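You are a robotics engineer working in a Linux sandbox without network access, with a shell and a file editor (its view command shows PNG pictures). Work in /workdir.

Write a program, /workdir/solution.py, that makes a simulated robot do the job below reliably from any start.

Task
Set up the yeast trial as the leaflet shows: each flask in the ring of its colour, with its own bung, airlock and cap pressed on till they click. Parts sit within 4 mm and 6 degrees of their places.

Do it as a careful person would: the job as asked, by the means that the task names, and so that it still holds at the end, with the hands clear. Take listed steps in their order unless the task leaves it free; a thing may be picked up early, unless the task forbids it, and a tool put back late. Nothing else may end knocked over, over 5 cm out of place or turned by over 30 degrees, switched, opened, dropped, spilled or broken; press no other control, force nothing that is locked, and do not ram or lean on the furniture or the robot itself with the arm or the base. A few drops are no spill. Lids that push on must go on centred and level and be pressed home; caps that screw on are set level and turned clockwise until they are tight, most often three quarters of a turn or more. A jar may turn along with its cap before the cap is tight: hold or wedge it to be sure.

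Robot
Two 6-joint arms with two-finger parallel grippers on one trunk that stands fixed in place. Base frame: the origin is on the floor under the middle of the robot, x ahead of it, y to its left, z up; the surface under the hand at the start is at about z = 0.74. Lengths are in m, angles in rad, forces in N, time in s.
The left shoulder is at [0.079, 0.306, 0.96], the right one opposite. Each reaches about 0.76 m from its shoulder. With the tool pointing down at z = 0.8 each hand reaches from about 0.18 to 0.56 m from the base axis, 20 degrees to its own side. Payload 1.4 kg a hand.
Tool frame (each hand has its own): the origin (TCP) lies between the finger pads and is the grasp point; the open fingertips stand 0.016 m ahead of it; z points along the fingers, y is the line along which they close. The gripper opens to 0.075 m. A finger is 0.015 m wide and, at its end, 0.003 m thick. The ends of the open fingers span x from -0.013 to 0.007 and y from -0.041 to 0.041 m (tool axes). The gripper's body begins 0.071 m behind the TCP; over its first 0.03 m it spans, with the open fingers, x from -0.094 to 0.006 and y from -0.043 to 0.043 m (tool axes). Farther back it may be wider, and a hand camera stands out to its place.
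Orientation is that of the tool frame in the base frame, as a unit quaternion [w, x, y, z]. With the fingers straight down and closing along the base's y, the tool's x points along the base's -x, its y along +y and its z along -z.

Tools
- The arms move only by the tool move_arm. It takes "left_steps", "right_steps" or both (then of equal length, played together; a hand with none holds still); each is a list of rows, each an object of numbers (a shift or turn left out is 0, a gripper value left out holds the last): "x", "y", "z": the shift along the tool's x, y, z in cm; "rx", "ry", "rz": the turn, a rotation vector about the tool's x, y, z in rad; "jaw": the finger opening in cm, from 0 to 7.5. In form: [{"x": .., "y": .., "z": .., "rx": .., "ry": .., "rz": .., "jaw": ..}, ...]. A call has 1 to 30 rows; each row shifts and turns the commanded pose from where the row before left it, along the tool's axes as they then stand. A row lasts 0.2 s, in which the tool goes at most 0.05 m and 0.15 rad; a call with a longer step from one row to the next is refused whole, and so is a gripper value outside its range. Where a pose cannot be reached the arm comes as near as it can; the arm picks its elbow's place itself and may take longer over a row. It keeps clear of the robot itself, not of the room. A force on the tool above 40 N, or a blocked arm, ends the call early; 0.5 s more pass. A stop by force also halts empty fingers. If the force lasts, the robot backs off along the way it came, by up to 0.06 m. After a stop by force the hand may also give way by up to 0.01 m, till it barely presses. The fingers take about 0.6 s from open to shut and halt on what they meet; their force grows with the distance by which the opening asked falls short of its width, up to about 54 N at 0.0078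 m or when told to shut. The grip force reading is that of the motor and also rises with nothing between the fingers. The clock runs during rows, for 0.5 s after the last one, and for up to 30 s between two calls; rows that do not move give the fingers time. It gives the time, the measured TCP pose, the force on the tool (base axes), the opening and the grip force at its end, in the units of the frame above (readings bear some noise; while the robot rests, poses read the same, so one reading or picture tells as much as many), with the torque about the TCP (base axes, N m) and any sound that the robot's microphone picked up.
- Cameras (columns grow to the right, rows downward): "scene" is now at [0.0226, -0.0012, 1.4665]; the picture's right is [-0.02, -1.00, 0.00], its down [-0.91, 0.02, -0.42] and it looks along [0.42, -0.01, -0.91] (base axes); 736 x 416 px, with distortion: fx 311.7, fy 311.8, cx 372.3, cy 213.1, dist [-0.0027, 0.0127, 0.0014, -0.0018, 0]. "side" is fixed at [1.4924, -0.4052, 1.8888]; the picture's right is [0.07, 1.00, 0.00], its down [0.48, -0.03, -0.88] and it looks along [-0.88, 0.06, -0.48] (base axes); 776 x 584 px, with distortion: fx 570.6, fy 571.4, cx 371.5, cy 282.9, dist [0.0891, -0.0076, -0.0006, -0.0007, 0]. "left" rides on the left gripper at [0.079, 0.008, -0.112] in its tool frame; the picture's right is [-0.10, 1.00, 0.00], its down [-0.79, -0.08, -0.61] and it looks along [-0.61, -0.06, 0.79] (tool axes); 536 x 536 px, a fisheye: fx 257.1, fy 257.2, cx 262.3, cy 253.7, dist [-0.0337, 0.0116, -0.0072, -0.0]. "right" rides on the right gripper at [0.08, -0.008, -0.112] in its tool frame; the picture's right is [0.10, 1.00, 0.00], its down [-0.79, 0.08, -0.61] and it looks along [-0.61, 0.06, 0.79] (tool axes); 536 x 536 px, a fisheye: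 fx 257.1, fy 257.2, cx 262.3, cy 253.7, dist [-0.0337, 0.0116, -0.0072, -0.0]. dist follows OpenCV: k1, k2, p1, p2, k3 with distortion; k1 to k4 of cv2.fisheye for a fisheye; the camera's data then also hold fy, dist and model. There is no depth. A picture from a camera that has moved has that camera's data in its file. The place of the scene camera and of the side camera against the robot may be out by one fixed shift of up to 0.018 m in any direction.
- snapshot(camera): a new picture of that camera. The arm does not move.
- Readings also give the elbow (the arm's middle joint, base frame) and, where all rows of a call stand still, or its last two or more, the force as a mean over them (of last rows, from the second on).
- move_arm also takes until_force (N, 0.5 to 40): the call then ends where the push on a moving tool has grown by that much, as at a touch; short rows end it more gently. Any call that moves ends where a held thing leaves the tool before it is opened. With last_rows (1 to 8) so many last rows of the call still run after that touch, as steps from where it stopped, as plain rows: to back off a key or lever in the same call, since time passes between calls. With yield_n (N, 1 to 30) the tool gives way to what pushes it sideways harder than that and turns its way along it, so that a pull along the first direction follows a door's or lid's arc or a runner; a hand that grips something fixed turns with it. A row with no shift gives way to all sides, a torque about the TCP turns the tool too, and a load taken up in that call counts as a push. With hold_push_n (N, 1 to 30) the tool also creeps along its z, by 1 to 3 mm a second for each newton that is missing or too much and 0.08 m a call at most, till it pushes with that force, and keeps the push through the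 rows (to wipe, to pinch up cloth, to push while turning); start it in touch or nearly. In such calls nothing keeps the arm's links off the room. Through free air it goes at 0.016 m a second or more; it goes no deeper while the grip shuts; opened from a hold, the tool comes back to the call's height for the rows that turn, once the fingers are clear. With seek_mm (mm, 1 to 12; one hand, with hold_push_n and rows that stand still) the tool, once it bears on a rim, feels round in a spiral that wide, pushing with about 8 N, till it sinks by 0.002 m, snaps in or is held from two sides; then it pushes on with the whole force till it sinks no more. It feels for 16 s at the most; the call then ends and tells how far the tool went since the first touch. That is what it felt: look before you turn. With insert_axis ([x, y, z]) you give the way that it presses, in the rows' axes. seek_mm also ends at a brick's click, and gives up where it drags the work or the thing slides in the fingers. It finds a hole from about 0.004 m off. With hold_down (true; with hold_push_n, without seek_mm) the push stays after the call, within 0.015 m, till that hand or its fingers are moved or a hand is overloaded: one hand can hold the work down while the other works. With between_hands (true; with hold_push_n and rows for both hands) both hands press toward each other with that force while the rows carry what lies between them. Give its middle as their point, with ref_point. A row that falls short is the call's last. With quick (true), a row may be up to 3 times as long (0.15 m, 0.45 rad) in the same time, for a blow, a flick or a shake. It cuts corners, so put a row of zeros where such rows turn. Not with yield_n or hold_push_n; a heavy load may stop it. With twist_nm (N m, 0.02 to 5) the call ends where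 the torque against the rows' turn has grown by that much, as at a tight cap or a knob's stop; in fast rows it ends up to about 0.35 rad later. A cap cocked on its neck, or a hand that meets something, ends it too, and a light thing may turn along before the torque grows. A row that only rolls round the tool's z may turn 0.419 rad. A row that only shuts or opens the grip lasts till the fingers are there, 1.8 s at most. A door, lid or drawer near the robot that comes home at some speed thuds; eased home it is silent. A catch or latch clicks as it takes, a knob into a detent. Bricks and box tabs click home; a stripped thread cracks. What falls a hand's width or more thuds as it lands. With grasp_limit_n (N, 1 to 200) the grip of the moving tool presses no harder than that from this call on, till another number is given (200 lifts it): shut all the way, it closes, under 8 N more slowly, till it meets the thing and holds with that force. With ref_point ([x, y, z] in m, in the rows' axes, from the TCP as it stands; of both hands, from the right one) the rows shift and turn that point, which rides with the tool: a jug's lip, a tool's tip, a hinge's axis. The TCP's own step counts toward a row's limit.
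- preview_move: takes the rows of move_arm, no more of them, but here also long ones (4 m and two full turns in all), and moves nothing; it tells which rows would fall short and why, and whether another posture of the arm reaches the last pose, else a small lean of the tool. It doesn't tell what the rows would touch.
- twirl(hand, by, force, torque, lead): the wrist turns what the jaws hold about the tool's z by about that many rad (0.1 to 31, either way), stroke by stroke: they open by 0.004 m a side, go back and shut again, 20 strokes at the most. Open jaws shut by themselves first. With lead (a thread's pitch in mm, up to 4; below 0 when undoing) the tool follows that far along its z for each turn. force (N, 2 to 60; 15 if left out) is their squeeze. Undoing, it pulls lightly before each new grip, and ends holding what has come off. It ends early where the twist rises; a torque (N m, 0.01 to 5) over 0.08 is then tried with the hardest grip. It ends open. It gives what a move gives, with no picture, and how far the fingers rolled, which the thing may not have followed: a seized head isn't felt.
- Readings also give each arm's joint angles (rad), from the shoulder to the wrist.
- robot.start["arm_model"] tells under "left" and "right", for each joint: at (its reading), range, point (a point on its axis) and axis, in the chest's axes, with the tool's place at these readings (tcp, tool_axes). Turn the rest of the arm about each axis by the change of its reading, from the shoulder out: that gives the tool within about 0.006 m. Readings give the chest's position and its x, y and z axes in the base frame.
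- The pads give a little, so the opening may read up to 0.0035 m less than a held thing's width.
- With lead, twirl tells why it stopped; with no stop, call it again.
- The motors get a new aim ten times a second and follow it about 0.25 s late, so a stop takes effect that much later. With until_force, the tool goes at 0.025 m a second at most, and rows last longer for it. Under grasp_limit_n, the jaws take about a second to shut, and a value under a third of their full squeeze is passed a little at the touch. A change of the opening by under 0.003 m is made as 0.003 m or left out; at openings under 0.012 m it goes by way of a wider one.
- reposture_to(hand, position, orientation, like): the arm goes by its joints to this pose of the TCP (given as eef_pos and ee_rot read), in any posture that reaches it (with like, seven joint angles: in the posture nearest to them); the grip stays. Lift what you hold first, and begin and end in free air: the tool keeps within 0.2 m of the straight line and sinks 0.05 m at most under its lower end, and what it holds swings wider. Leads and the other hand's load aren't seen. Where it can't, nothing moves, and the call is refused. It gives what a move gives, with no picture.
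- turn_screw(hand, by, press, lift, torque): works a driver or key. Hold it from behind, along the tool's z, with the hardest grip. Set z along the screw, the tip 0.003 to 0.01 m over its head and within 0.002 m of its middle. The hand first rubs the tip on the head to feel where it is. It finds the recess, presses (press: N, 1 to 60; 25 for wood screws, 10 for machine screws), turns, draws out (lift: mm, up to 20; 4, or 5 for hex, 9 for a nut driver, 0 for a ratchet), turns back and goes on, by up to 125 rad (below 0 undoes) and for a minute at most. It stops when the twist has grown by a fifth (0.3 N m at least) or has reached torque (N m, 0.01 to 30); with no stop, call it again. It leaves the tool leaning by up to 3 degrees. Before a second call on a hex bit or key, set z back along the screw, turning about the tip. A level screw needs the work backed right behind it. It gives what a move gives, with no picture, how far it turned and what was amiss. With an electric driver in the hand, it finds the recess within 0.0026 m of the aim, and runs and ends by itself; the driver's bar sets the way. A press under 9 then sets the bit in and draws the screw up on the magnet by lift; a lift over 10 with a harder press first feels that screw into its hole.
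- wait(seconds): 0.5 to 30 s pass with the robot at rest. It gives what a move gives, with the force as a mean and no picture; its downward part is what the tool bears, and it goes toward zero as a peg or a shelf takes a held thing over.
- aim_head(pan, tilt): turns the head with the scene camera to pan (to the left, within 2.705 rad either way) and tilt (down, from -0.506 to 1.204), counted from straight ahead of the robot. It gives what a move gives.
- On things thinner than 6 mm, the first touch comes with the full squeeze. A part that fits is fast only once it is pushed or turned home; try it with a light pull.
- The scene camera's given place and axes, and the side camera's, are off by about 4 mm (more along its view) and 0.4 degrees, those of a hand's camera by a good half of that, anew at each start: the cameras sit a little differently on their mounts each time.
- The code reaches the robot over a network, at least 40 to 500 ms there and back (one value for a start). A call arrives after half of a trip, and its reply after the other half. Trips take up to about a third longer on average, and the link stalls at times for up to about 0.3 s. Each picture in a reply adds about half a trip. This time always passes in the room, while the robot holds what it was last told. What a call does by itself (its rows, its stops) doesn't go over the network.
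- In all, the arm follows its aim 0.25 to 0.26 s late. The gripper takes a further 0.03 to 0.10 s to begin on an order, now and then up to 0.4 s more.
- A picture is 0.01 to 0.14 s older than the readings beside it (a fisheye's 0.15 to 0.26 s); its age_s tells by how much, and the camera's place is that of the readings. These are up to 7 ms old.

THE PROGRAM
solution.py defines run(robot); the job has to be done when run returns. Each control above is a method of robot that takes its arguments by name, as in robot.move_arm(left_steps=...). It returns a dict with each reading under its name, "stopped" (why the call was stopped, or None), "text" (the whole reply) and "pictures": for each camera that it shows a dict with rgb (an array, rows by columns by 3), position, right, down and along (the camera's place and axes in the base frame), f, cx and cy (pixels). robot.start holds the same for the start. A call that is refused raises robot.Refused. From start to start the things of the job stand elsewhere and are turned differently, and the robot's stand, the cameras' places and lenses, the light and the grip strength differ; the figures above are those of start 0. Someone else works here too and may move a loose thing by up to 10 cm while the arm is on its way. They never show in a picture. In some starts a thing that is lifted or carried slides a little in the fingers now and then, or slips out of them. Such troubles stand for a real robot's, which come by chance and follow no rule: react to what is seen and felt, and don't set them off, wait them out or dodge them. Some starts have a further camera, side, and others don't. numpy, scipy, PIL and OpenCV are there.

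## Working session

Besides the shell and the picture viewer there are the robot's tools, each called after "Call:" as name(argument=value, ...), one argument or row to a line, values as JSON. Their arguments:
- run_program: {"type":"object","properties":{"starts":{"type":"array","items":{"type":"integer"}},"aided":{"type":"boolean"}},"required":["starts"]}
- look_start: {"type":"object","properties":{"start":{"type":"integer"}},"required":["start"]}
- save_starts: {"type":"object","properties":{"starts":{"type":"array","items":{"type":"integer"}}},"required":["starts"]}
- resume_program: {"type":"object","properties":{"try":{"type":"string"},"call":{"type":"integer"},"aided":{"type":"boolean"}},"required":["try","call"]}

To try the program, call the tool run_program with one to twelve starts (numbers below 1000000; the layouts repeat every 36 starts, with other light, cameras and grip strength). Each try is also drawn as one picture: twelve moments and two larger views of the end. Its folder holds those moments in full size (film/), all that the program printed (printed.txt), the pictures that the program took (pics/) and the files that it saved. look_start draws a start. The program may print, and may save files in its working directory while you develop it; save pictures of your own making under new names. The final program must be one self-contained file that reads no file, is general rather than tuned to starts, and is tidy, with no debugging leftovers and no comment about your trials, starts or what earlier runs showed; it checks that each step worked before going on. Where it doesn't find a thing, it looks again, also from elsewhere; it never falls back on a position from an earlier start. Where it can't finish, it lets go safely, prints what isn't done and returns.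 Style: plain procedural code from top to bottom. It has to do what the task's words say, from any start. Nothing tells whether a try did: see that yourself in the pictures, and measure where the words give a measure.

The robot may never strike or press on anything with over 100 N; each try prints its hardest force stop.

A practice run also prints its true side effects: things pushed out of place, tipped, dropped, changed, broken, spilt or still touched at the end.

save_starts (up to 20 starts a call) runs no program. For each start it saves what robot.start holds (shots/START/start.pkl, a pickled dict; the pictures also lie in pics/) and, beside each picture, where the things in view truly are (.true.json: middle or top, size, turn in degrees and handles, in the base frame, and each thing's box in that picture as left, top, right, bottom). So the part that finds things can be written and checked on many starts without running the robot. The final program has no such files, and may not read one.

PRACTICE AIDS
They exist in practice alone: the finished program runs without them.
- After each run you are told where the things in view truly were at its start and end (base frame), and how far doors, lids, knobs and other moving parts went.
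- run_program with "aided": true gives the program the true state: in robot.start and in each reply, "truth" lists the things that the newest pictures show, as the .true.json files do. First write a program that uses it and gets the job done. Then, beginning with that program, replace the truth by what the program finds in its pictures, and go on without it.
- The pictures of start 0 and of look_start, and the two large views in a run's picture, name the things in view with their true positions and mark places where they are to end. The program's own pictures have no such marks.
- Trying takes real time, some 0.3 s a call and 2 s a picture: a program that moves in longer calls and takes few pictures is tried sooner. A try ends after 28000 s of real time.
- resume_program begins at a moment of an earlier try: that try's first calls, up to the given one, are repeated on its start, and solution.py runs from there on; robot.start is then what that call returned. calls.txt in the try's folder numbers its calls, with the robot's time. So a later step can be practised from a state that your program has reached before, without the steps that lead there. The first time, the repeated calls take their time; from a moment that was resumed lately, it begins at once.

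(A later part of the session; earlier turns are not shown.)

Call:
run_program(
  starts=[0,1,4,9,10,11,12,13,14,15,16,17],
  aided=true,
)

```text
start 0: the program ran to its end; ended at 565 s after 318 calls; force stops 0; side effects: none; picture: runs/021_start0/film.png
truly, at the start (base frame, m): flask carrier middle [0.359, 0.01, 0.755], turned -57.0 degrees; trial flask middle [0.489, 0.365, 0.809], turned 149.0 degrees; trial flask middle [0.471, 0.234, 0.809], turned 74.0 degrees; trial flask middle [0.367, 0.405, 0.809], turned -87.0 degrees; bored bung middle [0.262, 0.412, 0.765], turned -100.0 degrees; airlock middle [0.256, -0.249, 0.765], turned -73.0 degrees; dust cap middle [0.382, -0.398, 0.757], turned -92.0 degrees; bored bung middle [0.3, 0.348, 0.765], turned 79.0 degrees; airlock middle [0.391, -0.199, 0.765], turned -78.0 degrees; dust cap middle [0.34, -0.294, 0.757], turned -112.0 degrees; bored bung middle [0.19, 0.324, 0.755], turned 138.0 degrees; airlock middle [0.222, -0.334, 0.768], turned 37.0 degrees; dust cap middle [0.315, -0.378, 0.757], turned -94.0 degrees; parts board middle [0.374, -0.307, 0.759], turned -94.0 degrees; parts board middle [0.391, 0.324, 0.746], turned -87.0 degrees
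truly, at the end (base frame, m): flask carrier middle [0.359, 0.009, 0.755], turned -57.0 degrees; trial flask middle [0.31, 0.088, 0.814], turned 60.0 degrees; trial flask middle [0.363, 0.012, 0.814], turned 45.0 degrees; trial flask middle [0.412, -0.067, 0.814], turned 164.0 degrees; bored bung middle [0.311, 0.088, 0.873], turned 107.0 degrees; airlock middle [0.256, -0.249, 0.765], turned -73.0 degrees; dust cap middle [0.382, -0.398, 0.757], turned -92.0 degrees; bored bung middle [0.362, 0.013, 0.872], turned 104.0 degrees; airlock middle [0.391, -0.199, 0.765], turned -78.0 degrees; dust cap middle [0.34, -0.294, 0.757], turned -112.0 degrees; bored bung middle [0.19, 0.324, 0.755], turned 138.0 degrees; airlock middle [0.222, -0.334, 0.768], turned 37.0 degrees; dust cap middle [0.315, -0.378, 0.757], turned -94.0 degrees; parts board middle [0.374, -0.307, 0.759], turned -94.0 degrees; parts board middle [0.391, 0.324, 0.746], turned -87.0 degrees; filter sheet middle [0.425, -0.737, 0.81], turned -90.0 degrees

start 1: the program ran to its end; ended at 818 s after 503 calls; force stops 0; side effects: none; picture: runs/021_start1/film.png
truly, at the start (base frame, m): flask carrier middle [0.527, 0.111, 0.755], turned -166.0 degrees; trial flask middle [0.623, 0.442, 0.809], turned 37.0 degrees; trial flask middle [0.48, 0.331, 0.809], turned -92.0 degrees; trial flask middle [0.48, 0.485, 0.809], turned -159.0 degrees; bored bung middle [0.571, 0.338, 0.765], turned 149.0 degrees; airlock middle [0.518, -0.149, 0.765], turned -36.0 degrees; dust cap middle [0.509, -0.305, 0.757], turned 98.0 degrees; bored bung middle [0.366, 0.487, 0.765], turned -18.0 degrees; airlock middle [0.634, -0.214, 0.765], turned -26.0 degrees; dust cap middle [0.512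, -0.209, 0.757], turned 67.0 degrees; bored bung middle [0.394, 0.368, 0.765], turned -172.0 degrees; airlock middle [0.669, -0.082, 0.757], turned -3.0 degrees; dust cap middle [0.4, -0.139, 0.757], turned -107.0 degrees; parts board middle [0.524, -0.229, 0.759], turned -93.0 degrees; parts board middle [0.504, 0.412, 0.746], turned -92.0 degrees
truly, at the end (base frame, m): flask carrier middle [0.528, 0.111, 0.755], turned -166.0 degrees; trial flask middle [0.619, 0.131, 0.814], turned 7.0 degrees; trial flask middle [0.528, 0.109, 0.814], turned -132.0 degrees; trial flask middle [0.439, 0.087, 0.814], turned 162.0 degrees; bored bung middle [0.618, 0.132, 0.872], turned 141.0 degrees; airlock middle [0.619, 0.132, 0.907], turned -81.0 degrees; dust cap middle [0.509, -0.305, 0.757], turned 98.0 degrees; bored bung middle [0.528, 0.109, 0.872], turned -129.0 degrees; airlock middle [0.528, 0.109, 0.907], turned 134.0 degrees; dust cap middle [0.512, -0.209, 0.757], turned 67.0 degrees; bored bung middle [0.439, 0.087, 0.872], turned 179.0 degrees; airlock middle [0.669, -0.082, 0.757], turned -3.0 degrees; dust cap middle [0.4, -0.139, 0.757], turned -107.0 degrees; parts board middle [0.504, 0.412, 0.746], turned -92.0 degrees

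start 4: the program ran to its end; ended at 1043 s after 717 calls; force stops 0; side effects: none; picture: runs/021_start4/film.png
truly, at the start (base frame, m): flask carrier middle [0.561, 0.122, 0.755], turned 172.0 degrees; trial flask middle [0.614, 0.459, 0.809], turned 134.0 degrees; trial flask middle [0.5, 0.302, 0.809], turned -84.0 degrees; trial flask middle [0.482, 0.465, 0.809], turned -84.0 degrees; bored bung middle [0.507, 0.377, 0.765], turned 53.0 degrees; airlock middle [0.633, -0.355, 0.756], turned -125.0 degrees; dust cap middle [0.651, -0.223, 0.757], turned 104.0 degrees; bored bung middle [0.392, 0.46, 0.765], turned -141.0 degrees; airlock middle [0.64, -0.151, 0.765], turned -15.0 degrees; dust cap middle [0.518, -0.201, 0.757], turned -11.0 degrees; bored bung middle [0.371, 0.386, 0.765], turned -124.0 degrees; airlock middle [0.494, -0.287, 0.765], turned 173.0 degrees; dust cap middle [0.405, -0.286, 0.757], turned -49.0 degrees; parts board middle [0.511, 0.386, 0.746], turned -84.0 degrees; filter sheet middle [0.575, -0.687, 0.81], turned -90.0 degrees; parts board middle [0.53, -0.208, 0.759], turned -83.0 degrees
truly, at the end (base frame, m): flask carrier middle [0.561, 0.122, 0.755], turned 172.0 degrees; trial flask middle [0.652, 0.106, 0.814], turned 84.0 degrees; trial flask middle [0.56, 0.119, 0.814], turned -84.0 degrees; trial flask middle [0.471, 0.131, 0.814], turned -122.0 degrees; bored bung middle [0.652, 0.106, 0.872], turned -6.0 degrees; airlock middle [0.652, 0.106, 0.907], turned -58.0 degrees; dust cap middle [0.651, -0.223, 0.757], turned 104.0 degrees; bored bung middle [0.56, 0.118, 0.872], turned 136.0 degrees; airlock middle [0.56, 0.118, 0.907], turned 93.0 degrees; dust cap middle [0.56,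 0.118, 0.946], turned 89.0 degrees; bored bung middle [0.471, 0.131, 0.872], turned -164.0 degrees; airlock middle [0.471, 0.131, 0.907], turned -170.0 degrees; dust cap middle [0.471, 0.131, 0.946], turned -20.0 degrees; parts board middle [0.511, 0.386, 0.746], turned -84.0 degrees

start 9: the program ran to its end; ended at 1028 s after 580 calls; force stops 0; side effects: none; picture: runs/021_start9/film.png
truly, at the start (base frame, m): flask carrier middle [0.512, -0.104, 0.755], turned 150.0 degrees; trial flask middle [0.651, 0.142, 0.809], turned -24.0 degrees; trial flask middle [0.536, 0.101, 0.809], turned 73.0 degrees; trial flask middle [0.565, 0.236, 0.809], turned 105.0 degrees; bored bung middle [0.499, 0.196, 0.765], turned 18.0 degrees; airlock middle [0.528, -0.361, 0.765], turned -44.0 degrees; dust cap middle [0.673, -0.305, 0.757], turned -117.0 degrees; bored bung middle [0.362, 0.134, 0.756], turned 102.0 degrees; airlock middle [0.522, -0.283, 0.765], turned -92.0 degrees; dust cap middle [0.428, -0.351, 0.757], turned -43.0 degrees; bored bung middle [0.429, 0.137, 0.765], turned -103.0 degrees; airlock middle [0.608, -0.425, 0.771], turned 156.0 degrees; dust cap middle [0.419, -0.46, 0.757], turned -118.0 degrees; parts board middle [0.544, -0.384, 0.759], turned -92.0 degrees; parts board middle [0.53, 0.194, 0.746], turned -81.0 degrees
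truly, at the end (base frame, m): flask carrier middle [0.512, -0.104, 0.755], turned 150.0 degrees; trial flask middle [0.589, -0.154, 0.814], turned -46.0 degrees; trial flask middle [0.51, -0.106, 0.814], turned 74.0 degrees; trial flask middle [0.43, -0.06, 0.814], turned 75.0 degrees; bored bung middle [0.589, -0.154, 0.872], turned 34.0 degrees; airlock middle [0.589, -0.154, 0.907], turned -104.0 degrees; dust cap middle [0.673, -0.305, 0.757], turned -117.0 degrees; bored bung middle [0.51, -0.106, 0.872], turned 71.0 degrees; airlock middle [0.51, -0.106, 0.907], turned -115.0 degrees; dust cap middle [0.428, -0.351, 0.757], turned -43.0 degrees; bored bung middle [0.43, -0.059, 0.872], turned -63.0 degrees; airlock middle [0.609, -0.42, 0.771], turned 75.0 degrees; dust cap middle [0.419, -0.46, 0.757], turned -118.0 degrees; parts board middle [0.544, -0.384, 0.759], turned -92.0 degrees

start 10: the program ran to its end; ended at 1268 s after 907 calls; force stops 0; side effects: none; picture: runs/021_start10/film.png
truly, at the start (base frame, m): flask carrier middle [0.511, 0.122, 0.755], turned 34.0 degrees; trial flask middle [0.604, 0.46, 0.809], turned -100.0 degrees; trial flask middle [0.431, 0.328, 0.809], turned 18.0 degrees; trial flask middle [0.507, 0.454, 0.809], turned -176.0 degrees; bored bung middle [0.557, 0.327, 0.765], turned -159.0 degrees; airlock middle [0.57, -0.356, 0.768], turned -3.0 degrees; dust cap middle [0.349, -0.174, 0.757], turned -80.0 degrees; bored bung middle [0.29, 0.523, 0.756], turned 86.0 degrees; airlock middle [0.6, -0.132, 0.765], turned 124.0 degrees; dust cap middle [0.594, -0.219, 0.757], turned 35.0 degrees; bored bung middle [0.617, 0.32, 0.765], turned 136.0 degrees; airlock middle [0.317, -0.335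, 0.768], turned 121.0 degrees; dust cap middle [0.484, -0.285, 0.757], turned 5.0 degrees; parts board middle [0.466, -0.223, 0.759], turned -88.0 degrees; parts board middle [0.496, 0.414, 0.746], turned -89.0 degrees
truly, at the end (base frame, m): flask carrier middle [0.512, 0.122, 0.755], turned 34.0 degrees; trial flask middle [0.435, 0.072, 0.814], turned -122.0 degrees; trial flask middle [0.51, 0.125, 0.814], turned 28.0 degrees; trial flask middle [0.587, 0.176, 0.814], turned 173.0 degrees; bored bung middle [0.435, 0.072, 0.872], turned 143.0 degrees; airlock middle [0.435, 0.072, 0.907], turned -70.0 degrees; dust cap middle [0.435, 0.072, 0.946], turned -100.0 degrees; bored bung middle [0.51, 0.125, 0.872], turned 134.0 degrees; airlock middle [0.51, 0.125, 0.907], turned 55.0 degrees; dust cap middle [0.51, 0.125, 0.946], turned 166.0 degrees; bored bung middle [0.587, 0.177, 0.872], turned 95.0 degrees; airlock middle [0.587, 0.177, 0.907], turned -116.0 degrees; dust cap middle [0.587, 0.177, 0.946], turned 74.0 degrees; parts board middle [0.496, 0.414, 0.746], turned -89.0 degrees; parts board middle [0.466, -0.223, 0.759], turned -88.0 degrees; filter sheet middle [0.525, -0.687, 0.81], turned -90.0 degrees

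start 11: the program ran to its end; ended at 1009 s after 683 calls; force stops 0; side effects: none; picture: runs/021_start11/film.png
truly, at the start (base frame, m): flask carrier middle [0.376, 0.063, 0.755], turned -10.0 degrees; trial flask middle [0.25, 0.323, 0.809], turned 144.0 degrees; trial flask middle [0.335, 0.239, 0.809], turned -99.0 degrees; trial flask middle [0.36, 0.402, 0.809], turned -99.0 degrees; bored bung middle [0.252, 0.219, 0.765], turned 173.0 degrees; airlock middle [0.361, -0.218, 0.765], turned -22.0 degrees; dust cap middle [0.317, -0.196, 0.757], turned 78.0 degrees; bored bung middle [0.437, 0.419, 0.765], turned 131.0 degrees; airlock middle [0.531, -0.325, 0.766], turned -126.0 degrees; dust cap middle [0.36, -0.33, 0.757], turned -79.0 degrees; bored bung middle [0.489, 0.2, 0.765], turned 44.0 degrees; airlock middle [0.52, -0.274, 0.765], turned -134.0 degrees; dust cap middle [0.278, -0.317, 0.757], turned 179.0 degrees; parts board middle [0.392, -0.237, 0.759], turned -91.0 degrees; parts board middle [0.367, 0.317, 0.746], turned -99.0 degrees; leaflet middle [0.692, 0.148, 0.873], turned -92.0 degrees
truly, at the end (base frame, m): flask carrier middle [0.376, 0.063, 0.755], turned -10.0 degrees; trial flask middle [0.287, 0.081, 0.814], turned 44.0 degrees; trial flask middle [0.377, 0.067, 0.814], turned -169.0 degrees; trial flask middle [0.467, 0.049, 0.814], turned -89.0 degrees; bored bung middle [0.288, 0.082, 0.872], turned -127.0 degrees; airlock middle [0.288, 0.082, 0.907], turned -165.0 degrees; dust cap middle [0.288, 0.082, 0.946], turned 138.0 degrees; bored bung middle [0.377, 0.067, 0.872], turned 50.0 degrees; airlock middle [0.377, 0.067, 0.907], turned -71.0 degrees; dust cap middle [0.377, 0.067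, 0.946], turned 61.0 degrees; bored bung middle [0.467, 0.049, 0.872], turned 43.0 degrees; airlock middle [0.467, 0.049, 0.907], turned -97.0 degrees; dust cap middle [0.467, 0.049, 0.946], turned -90.0 degrees; parts board middle [0.367, 0.317, 0.746], turned -99.0 degrees; parts board middle [0.392, -0.237, 0.759], turned -91.0 degrees; filter sheet middle [0.425, -0.737, 0.81], turned -90.0 degrees

start 12: the program ran to its end; ended at 1009 s after 725 calls; force stops 0; side effects: none; picture: runs/021_start12/film.png
truly, at the start (base frame, m): flask carrier middle [0.426, 0.02, 0.755], turned -8.0 degrees; trial flask middle [0.522, 0.334, 0.809], turned 173.0 degrees; trial flask middle [0.474, 0.228, 0.809], turned 93.0 degrees; trial flask middle [0.422, 0.414, 0.809], turned -98.0 degrees; bored bung middle [0.358, 0.265, 0.765], turned 142.0 degrees; airlock middle [0.424, -0.386, 0.766], turned 108.0 degrees; dust cap middle [0.347, -0.184, 0.757], turned 30.0 degrees; bored bung middle [0.401, 0.342, 0.765], turned -95.0 degrees; airlock middle [0.507, -0.129, 0.757], turned 136.0 degrees; dust cap middle [0.321, -0.323, 0.757], turned -13.0 degrees; bored bung middle [0.297, 0.37, 0.765], turned 94.0 degrees; airlock middle [0.313, -0.418, 0.769], turned 87.0 degrees; dust cap middle [0.445, -0.271, 0.757], turned 106.0 degrees; parts board middle [0.435, -0.287, 0.759], turned -90.0 degrees; parts board middle [0.43, 0.33, 0.746], turned -98.0 degrees
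truly, at the end (base frame, m): flask carrier middle [0.426, 0.02, 0.755], turned -8.0 degrees; trial flask middle [0.335, 0.037, 0.814], turned 162.0 degrees; trial flask middle [0.427, 0.022, 0.814], turned 62.0 degrees; trial flask middle [0.517, 0.011, 0.814], turned -110.0 degrees; bored bung middle [0.335, 0.037, 0.872], turned 40.0 degrees; airlock middle [0.335, 0.037, 0.907], turned -78.0 degrees; dust cap middle [0.335, 0.037, 0.946], turned 120.0 degrees; bored bung middle [0.427, 0.022, 0.872], turned -65.0 degrees; airlock middle [0.427, 0.022, 0.907], turned -157.0 degrees; dust cap middle [0.427, 0.022, 0.946], turned -23.0 degrees; bored bung middle [0.517, 0.011, 0.872], turned -16.0 degrees; airlock middle [0.517, 0.011, 0.907], turned -91.0 degrees; dust cap middle [0.517, 0.011, 0.946], turned 136.0 degrees; parts board middle [0.43, 0.33, 0.746], turned -98.0 degrees; parts board middle [0.435, -0.287, 0.759], turned -90.0 degrees; filter sheet middle [0.475, -0.737, 0.81], turned -90.0 degrees

start 13: the program ran to its end; ended at 1205 s after 773 calls; force stops 1, the hardest at 42 N; side effects: none; picture: runs/021_start13/film.png
truly, at the start (base frame, m): flask carrier middle [0.446, 0.033, 0.755], turned 19.0 degrees; trial flask middle [0.553, 0.407, 0.809], turned 137.0 degrees; trial flask middle [0.433, 0.261, 0.809], turned 97.0 degrees; trial flask middle [0.385, 0.388, 0.809], turned -140.0 degrees; bored bung middle [0.331, 0.549, 0.756], turned -107.0 degrees; airlock middle [0.575, -0.458, 0.756], turned -49.0 degrees; dust cap middle [0.553, -0.235, 0.757], turned -127.0 degrees; bored bung middle [0.312, 0.251, 0.765], turned -4.0 degrees; airlock middle [0.368, -0.215, 0.765], turned 58.0 degrees;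 dust cap middle [0.306, -0.293, 0.757], turned -18.0 degrees; bored bung middle [0.522, 0.281, 0.765], turned 120.0 degrees; airlock middle [0.582, -0.069, 0.756], turned 41.0 degrees; dust cap middle [0.3, -0.189, 0.757], turned -16.0 degrees; parts board middle [0.438, 0.35, 0.746], turned -93.0 degrees; parts board middle [0.425, -0.229, 0.759], turned -93.0 degrees
truly, at the end (base frame, m): flask carrier middle [0.447, 0.033, 0.755], turned 19.0 degrees; trial flask middle [0.361, 0.005, 0.814], turned 106.0 degrees; trial flask middle [0.446, 0.035, 0.814], turned 48.0 degrees; trial flask middle [0.532, 0.068, 0.814], turned 120.0 degrees; bored bung middle [0.36, 0.006, 0.873], turned 141.0 degrees; airlock middle [0.575, -0.458, 0.756], turned -49.0 degrees; dust cap middle [0.554, -0.235, 0.757], turned -127.0 degrees; bored bung middle [0.41, -0.295, 0.764], turned -170.0 degrees; airlock middle [0.368, -0.216, 0.765], turned 54.0 degrees; dust cap middle [0.306, -0.293, 0.757], turned -18.0 degrees; bored bung middle [0.532, 0.067, 0.872], turned 110.0 degrees; airlock middle [0.582, -0.069, 0.756], turned 41.0 degrees; dust cap middle [0.3, -0.189, 0.757], turned -16.0 degrees; parts board middle [0.425, -0.229, 0.759], turned -93.0 degrees; parts board middle [0.433, 0.343, 0.746], turned -92.0 degrees; filter sheet middle [0.475, -0.687, 0.81], turned -90.0 degrees

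start 14: the program ran to its end; ended at 1273 s after 798 calls; force stops 0; side effects: none; picture: runs/021_start14/film.png
truly, at the start (base frame, m): flask carrier middle [0.522, -0.002, 0.755], turned -155.0 degrees; trial flask middle [0.641, 0.281, 0.809], turned 147.0 degrees; trial flask middle [0.526, 0.21, 0.809], turned -91.0 degrees; trial flask middle [0.527, 0.374, 0.809], turned -91.0 degrees; bored bung middle [0.447, 0.203, 0.765], turned -138.0 degrees; airlock middle [0.568, -0.448, 0.771], turned 130.0 degrees; dust cap middle [0.52, -0.264, 0.757], turned 1.0 degrees; bored bung middle [0.645, 0.189, 0.765], turned 158.0 degrees; airlock middle [0.405, -0.24, 0.765], turned -22.0 degrees; dust cap middle [0.547, -0.37, 0.757], turned 11.0 degrees; bored bung middle [0.407, 0.341, 0.765], turned -59.0 degrees; airlock middle [0.372, -0.526, 0.756], turned 42.0 degrees; dust cap middle [0.649, -0.447, 0.757], turned -129.0 degrees; filter sheet middle [0.575, -0.787, 0.81], turned -90.0 degrees; parts board middle [0.525, -0.334, 0.759], turned -93.0 degrees; parts board middle [0.546, 0.291, 0.746], turned -91.0 degrees
truly, at the end (base frame, m): flask carrier middle [0.523, -0.002, 0.755], turned -155.0 degrees; trial flask middle [0.607, 0.034, 0.814], turned 115.0 degrees; trial flask middle [0.523, -0.004, 0.814], turned -122.0 degrees; trial flask middle [0.44, -0.042, 0.814], turned -152.0 degrees; bored bung middle [0.607, 0.035, 0.872], turned -88.0 degrees; airlock middle [0.607, 0.035, 0.907], turned 109.0 degrees; dust cap middle [0.607, 0.035, 0.946], turned 100.0 degrees; bored bung middle [0.523, -0.004, 0.872], turned -144.0 degrees; airlock middle [0.523, -0.004, 0.907], turned 171.0 degrees; dust cap middle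 [0.523, -0.004, 0.946], turned 81.0 degrees; bored bung middle [0.44, -0.042, 0.872], turned -161.0 degrees; airlock middle [0.44, -0.042, 0.907], turned -138.0 degrees; dust cap middle [0.44, -0.042, 0.946], turned -148.0 degrees; parts board middle [0.525, -0.334, 0.759], turned -93.0 degrees; parts board middle [0.546, 0.291, 0.746], turned -91.0 degrees

start 15: the program ran to its end; ended at 1152 s after 793 calls; force stops 0; side effects: none; picture: runs/021_start15/film.png
truly, at the start (base frame, m): flask carrier middle [0.355, 0.097, 0.755], turned -113.0 degrees; trial flask middle [0.517, 0.505, 0.809], turned -141.0 degrees; trial flask middle [0.407, 0.331, 0.809], turned -88.0 degrees; trial flask middle [0.402, 0.495, 0.809], turned -88.0 degrees; bored bung middle [0.287, 0.398, 0.765], turned -71.0 degrees; airlock middle [0.506, -0.264, 0.771], turned -64.0 degrees; dust cap middle [0.434, -0.14, 0.757], turned -117.0 degrees; bored bung middle [0.292, 0.49, 0.765], turned -135.0 degrees; airlock middle [0.529, -0.126, 0.765], turned -158.0 degrees; dust cap middle [0.321, -0.311, 0.757], turned -108.0 degrees; bored bung middle [0.485, 0.329, 0.765], turned -36.0 degrees; airlock middle [0.242, -0.167, 0.757], turned -155.0 degrees; dust cap middle [0.548, -0.185, 0.757], turned 29.0 degrees; parts board middle [0.424, 0.414, 0.746], turned -88.0 degrees; filter sheet middle [0.475, -0.687, 0.81], turned -90.0 degrees; parts board middle [0.434, -0.223, 0.759], turned -87.0 degrees
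truly, at the end (base frame, m): flask carrier middle [0.356, 0.097, 0.755], turned -113.0 degrees; trial flask middle [0.394, 0.182, 0.814], turned 117.0 degrees; trial flask middle [0.359, 0.096, 0.814], turned -99.0 degrees; trial flask middle [0.323, 0.011, 0.814], turned 99.0 degrees; bored bung middle [0.394, 0.182, 0.872], turned 6.0 degrees; airlock middle [0.394, 0.182, 0.907], turned -164.0 degrees; dust cap middle [0.394, 0.182, 0.946], turned -68.0 degrees; bored bung middle [0.359, 0.097, 0.872], turned -140.0 degrees; airlock middle [0.359, 0.097, 0.907], turned 70.0 degrees; dust cap middle [0.359, 0.097, 0.946], turned -110.0 degrees; bored bung middle [0.323, 0.011, 0.872], turned -27.0 degrees; airlock middle [0.323, 0.011, 0.907], turned 175.0 degrees; dust cap middle [0.323, 0.011, 0.946], turned 108.0 degrees; parts board middle [0.424, 0.414, 0.746], turned -88.0 degrees; filter sheet middle [0.475, -0.687, 0.81], turned -90.0 degrees; parts board middle [0.434, -0.223, 0.759], turned -87.0 degrees

start 16: the program ran to its end; ended at 1216 s after 739 calls; force stops 0; side effects: none; picture: runs/021_start16/film.png
truly, at the start (base frame, m): flask carrier middle [0.495, 0.006, 0.755], turned 70.0 degrees; trial flask middle [0.589, 0.28, 0.809], turned -165.0 degrees; trial flask middle [0.365, 0.378, 0.809], turned -111.0 degrees; trial flask middle [0.479, 0.395, 0.809], turned -84.0 degrees; bored bung middle [0.531, 0.469, 0.765], turned -83.0 degrees; airlock middle [0.307, -0.358, 0.765], turned 179.0 degrees; dust cap middle [0.468, -0.221, 0.757], turned 126.0 degrees; bored bung middle [0.594, 0.452, 0.765], turned 75.0 degrees; airlock middle [0.467, -0.265, 0.765], turned 119.0 degrees; dust cap middle [0.333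, -0.276, 0.757], turned 128.0 degrees; bored bung middle [0.405, 0.234, 0.765], turned 111.0 degrees; airlock middle [0.579, -0.4, 0.765], turned -116.0 degrees; dust cap middle [0.422, -0.376, 0.757], turned -109.0 degrees; parts board middle [0.45, -0.295, 0.759], turned -90.0 degrees; parts board middle [0.487, 0.35, 0.746], turned -83.0 degrees
truly, at the end (base frame, m): flask carrier middle [0.496, 0.006, 0.755], turned 70.0 degrees; trial flask middle [0.462, -0.079, 0.814], turned 165.0 degrees; trial flask middle [0.492, 0.007, 0.814], turned -100.0 degrees; trial flask middle [0.526, 0.092, 0.814], turned -141.0 degrees; bored bung middle [0.462, -0.079, 0.872], turned -163.0 degrees; airlock middle [0.462, -0.079, 0.907], turned -64.0 degrees; dust cap middle [0.462, -0.079, 0.946], turned 156.0 degrees; bored bung middle [0.492, 0.007, 0.872], turned 37.0 degrees; airlock middle [0.492, 0.007, 0.907], turned -139.0 degrees; dust cap middle [0.492, 0.007, 0.946], turned -112.0 degrees; bored bung middle [0.525, 0.092, 0.872], turned 161.0 degrees; airlock middle [0.525, 0.092, 0.907], turned 9.0 degrees; dust cap middle [0.525, 0.092, 0.946], turned -150.0 degrees; parts board middle [0.45, -0.295, 0.759], turned -90.0 degrees; parts board middle [0.487, 0.35, 0.746], turned -83.0 degrees

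start 17: the program ran to its end; ended at 1100 s after 712 calls; force stops 0; side effects: none; picture: runs/021_start17/film.png
truly, at the start (base frame, m): flask carrier middle [0.483, 0.027, 0.755], turned 156.0 degrees; trial flask middle [0.527, 0.431, 0.809], turned -90.0 degrees; trial flask middle [0.567, 0.338, 0.809], turned 107.0 degrees; trial flask middle [0.379, 0.523, 0.809], turned -16.0 degrees; bored bung middle [0.563, 0.507, 0.765], turned -40.0 degrees; airlock middle [0.619, -0.174, 0.765], turned 167.0 degrees; dust cap middle [0.374, -0.231, 0.757], turned 9.0 degrees; bored bung middle [0.452, 0.427, 0.765], turned 168.0 degrees; airlock middle [0.506, -0.384, 0.766], turned -171.0 degrees; dust cap middle [0.442, -0.18, 0.757], turned -93.0 degrees; bored bung middle [0.485, 0.33, 0.765], turned -45.0 degrees; airlock middle [0.629, -0.279, 0.765], turned 128.0 degrees; dust cap middle [0.493, -0.268, 0.757], turned 66.0 degrees; parts board middle [0.457, 0.431, 0.746], turned -90.0 degrees; parts board middle [0.499, -0.271, 0.759], turned -89.0 degrees
truly, at the end (base frame, m): flask carrier middle [0.484, 0.027, 0.755], turned 156.0 degrees; trial flask middle [0.568, -0.013, 0.814], turned -120.0 degrees; trial flask middle [0.484, 0.024, 0.814], turned 76.0 degrees; trial flask middle [0.399, 0.062, 0.814], turned -67.0 degrees; bored bung middle [0.567, -0.013, 0.872], turned -28.0 degrees; airlock middle [0.567, -0.013, 0.907], turned -96.0 degrees; dust cap middle [0.567, -0.013, 0.946], turned 89.0 degrees; bored bung middle [0.484, 0.024, 0.872], turned 117.0 degrees; airlock middle [0.484, 0.024, 0.907], turned -97.0 degrees; dust cap middle [0.484, 0.024, 0.946], turned -162.0 degrees; bored bung middle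 [0.399, 0.062, 0.872], turned -166.0 degrees; airlock middle [0.399, 0.062, 0.907], turned -166.0 degrees; dust cap middle [0.399, 0.062, 0.946], turned 134.0 degrees; parts board middle [0.457, 0.431, 0.746], turned -90.0 degrees; parts board middle [0.499, -0.271, 0.759], turned -89.0 degrees; filter sheet middle [0.525, -0.687, 0.81], turned -90.0 degrees
```

```bash
cd /workdir; python sm.py 021 1000
```

```text
0:  bfL MOVED#58 flask 298mm yfL MOVED#103 flask 87mm rfL MOVED#147 flask 95mm ybL MOVED#194 bung 342mm rbL MOVED#243 bung 95mm <@224 the red bung did not click> S279 [blue bung] rbL! <@289 no bung can be taken>* <@289 Stopped: too many tries> <@289 Not done: blue bung, red airlock, yellow airlock, blue airlock, red cap, yellow cap, blue cap>
1:  rfL MOVED#57 flask 242mm yfL MOVED#102 flask 87mm bfL MOVED#146 flask 93mm rbL MOVED#191 bung 215mm ybL MOVED#249 bung 90mm MOVED#252 bung 6mm bbL MOVED#304 bung 89mm raR MOVED#357 airlock 223mm raL! yaR~ MOVED#437 airlock 245mm yaL MOVED#465 airlock 94mm <@446 no airlock can be taken>* <@446 Stopped: too many tries> <@446 Not done: blue airlock, red cap, yellow cap, blue cap>
4:  rfL MOVED#61 flask 241mm yfL MOVED#115 flask 88mm bfL MOVED#161 flask 87mm rbL MOVED#207 bung 305mm rbL! ybL MOVED#287 bung 91mm bbL MOVED#338 bung 89mm raR~ MOVED#396 airlock 288mm raL MOVED#431 airlock 261mm baR MOVED#490 airlock 160mm yaR~ yaL MOVED#578 airlock 88mm ycL MOVED#630 cap 319mm bcR MOVED#686 cap 85mm <@663 no cap can be taken>* <@663 Stopped: too many tries> <@663 Not done: red cap>
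9:  rfL MOVED#57 flask 261mm yfL MOVED#173 flask 92mm bfL MOVED#240 flask 89mm rbR MOVED#308 bung 327mm ybR MOVED#361 bung 87mm bbR MOVED#415 bung 92mm raR MOVED#470 airlock 137mm S508 [yellow airlock, blue airlock] yaR MOVED#541 airlock 93mm <@519 no airlock can be taken>* <@519 Stopped: too many tries> <@519 Not done: blue airlock, red cap, yellow cap, blue cap>
10:  bfL MOVED#57 flask 214mm yfL MOVED#106 flask 92mm rfL MOVED#151 flask 92mm bbL MOVED#208 bung 142mm ybL MOVED#259 bung 90mm rbL MOVED#310 bung 87mm baR MOVED#361 airlock 307mm <@342 the blue airlock does not go in> baR baL! yaR~ MOVED#560 airlock 238mm yaL MOVED#589 airlock 89mm raR MOVED#643 airlock 90mm bcR~ MOVED#694 cap 8mm MOVED#697 cap 174mm bcL MOVED#730 cap 296mm rcL MOVED#785 cap 114mm ycR~ MOVED#836 cap 7mm MOVED#839 cap 118mm ycL MOVED#870 cap 88mm <@850 All three flasks are set up.>
11:  bfL MOVED#57 flask 228mm yfL MOVED#102 flask 88mm rfL MOVED#151 flask 95mm bbL MOVED#186 board 120mm MOVED#206 bung 151mm ybL MOVED#260 bung 90mm rbL MOVED#312 bung 90mm baR MOVED#363 airlock 287mm yaR MOVED#420 airlock 92mm raL MOVED#473 airlock 78mm MOVED#474 airlock 28mm bcL MOVED#531 cap 284mm MOVED#534 cap 7mm ycR MOVED#583 cap 89mm rcL MOVED#643 cap 92mm MOVED#646 cap 7mm <@623 All three flasks are set up.>
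12:  bfL MOVED#58 flask 224mm yfL MOVED#121 flask 86mm rfL MOVED#176 flask 92mm bbL MOVED#223 bung 301mm ybL MOVED#277 bung 89mm rbL MOVED#332 bung 92mm baR MOVED#381 airlock 134mm raR MOVED#439 airlock 189mm yaR~ MOVED#497 airlock 31mm yaR MOVED#529 airlock 89mm bcR MOVED#581 cap 261mm ycR MOVED#636 cap 89mm rcL MOVED#691 cap 96mm <@670 All three flasks are set up.>
13:  bfL MOVED#58 flask 215mm yfL MOVED#102 flask 90mm rfL MOVED#191 flask 86mm bbL MOVED#237 bung 214mm rbL MOVED#297 bung 181mm ybR~ <@328 the yellow bung is not where it was> S341 [yellow bung] ybR~ <@351 the yellow bung is not where it was> ybL~ MOVED#396 board 9mm FORCE#400 <@385 the hand did not get to the part> ybR~ <@402 the yellow bung is not where it was> S415 [yellow bung] ybR~ MOVED#444 bung 229mm MOVED#445 bung 77mm ybR <@456 the yellow bung is not where it was> ybR MOVED#507 bung 89mm <@488 the yellow bung is not where it was> ybR MOVED#551 bung 7mm <@529 the yellow bung is not where it was> ybR <@571 the yellow bung is not where it was> ybR <@614 the yellow bung is not where it was> ybR <@657 the yellow bung is not where it was> ybR <@697 the yellow bung is not where it was> ybR <@742 the yellow bung is not where it was> <@742 While freeing the hands: no place to put the yellow bung down>* <@742 Stopped: the hands could not be freed> <@742 While freeing the hands: no place t
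14:  rfL MOVED#41 board 89mm MOVED#61 flask 195mm yfL MOVED#111 flask 94mm bfL MOVED#164 flask 86mm rbL MOVED#214 bung 160mm ybL MOVED#271 bung 88mm bbL MOVED#344 bung 91mm yaR MOVED#399 airlock 7mm MOVED#402 airlock 266mm raR~ MOVED#457 airlock 151mm raL MOVED#492 airlock 93mm baR~ MOVED#550 airlock 102mm baR MOVED#583 airlock 89mm ycR MOVED#639 cap 261mm rcR MOVED#690 cap 93mm rcL! bcR MOVED#762 cap 91mm <@743 All three flasks are set up.>
15:  bfL MOVED#41 flask 71mm MOVED#42 flask 8mm <@39 the blue flask is not where it was> S44 [blue flask] bfL MOVED#72 flask 321mm yfL MOVED#120 flask 83mm rfL MOVED#172 flask 97mm bbL MOVED#221 bung 357mm ybL MOVED#273 bung 94mm rbL MOVED#330 bung 93mm <@311 the red bung did not click> rbL! yaL MOVED#411 airlock 279mm baR MOVED#466 airlock 91mm raR <@501 the grip does not reach> raR <@536 the grip does not reach> raR MOVED#589 airlock 93mm SHORT#619 rcL MOVED#647 cap 325mm ycR MOVED#707 cap 88mm bcR MOVED#757 cap 91mm <@738 All three flasks are set up.>
16:  rfL MOVED#61 flask 380mm yfL MOVED#105 flask 90mm bfL MOVED#154 flask 95mm rbL MOVED#209 bung 315mm ybL MOVED#285 bung 87mm bbL MOVED#337 bung 91mm yaR MOVED#388 airlock 275mm raR MOVED#448 airlock 95mm baR~ MOVED#509 airlock 143mm baL MOVED#540 airlock 90mm bcR MOVED#595 cap 321mm ycR MOVED#645 cap 92mm rcR MOVED#699 cap 91mm <@680 All three flasks are set up.>
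17:  rfL MOVED#59 flask 348mm yfL MOVED#105 flask 93mm bfL MOVED#154 flask 90mm rbL MOVED#191 board 135mm MOVED#205 bung 355mm ybL MOVED#265 bung 92mm bbL MOVED#317 bung 92mm yaR MOVED#371 airlock 240mm raR MOVED#413 board 92mm MOVED#429 airlock 90mm baR~ MOVED#487 airlock 161mm baL MOVED#517 airlock 95mm rcR MOVED#573 cap 209mm ycR MOVED#622 cap 90mm bcR MOVED#680 cap 88mm <@658 All three flasks are set up.>
```

```bash
cd /workdir; ls; cat build.sh; cat stub.py; wc -l src/*.py
```

```text
__pycache__
am.py
ba0.py
ba1.py
build.sh
cam.py
crops.py
ct.py
dev.py
devlib.py
ed.py
errm.py
errm2.py
exp_pulse.py
exp_stack.py
grip.py
kin.py
lst.py
main.py
montage.py
off.py
pics
pnp0.py
prof.pkl
runs
seg.py
sheet.py
shots
sm.py
solution.py
src
start0
stub.py
t1.py
t2.py
t3.py
t4.py
t5.py
t6.py
t7.py
t8.py
view
vis0.py
vs.py
#!/bin/bash
cd /workdir; cat src/[a-z]_*.py > main.py; python - <<'PY'
s=open('/workdir/main.py').read().rstrip('\n')+'\n'; open('/workdir/main.py','w').write(s)
PY
import sys; sys.path.insert(0,'/workdir')
from devlib import dev_run
def run(robot): dev_run(robot)
   89 src/a_head.py
  125 src/b_kin.py
  183 src/c_filter.py
  226 src/d_pic.py
  266 src/e_move.py
  295 src/f_find.py
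  152 src/g_plan.py
  178 src/h_look.py
  318 src/i_act.py
 1832 total
```

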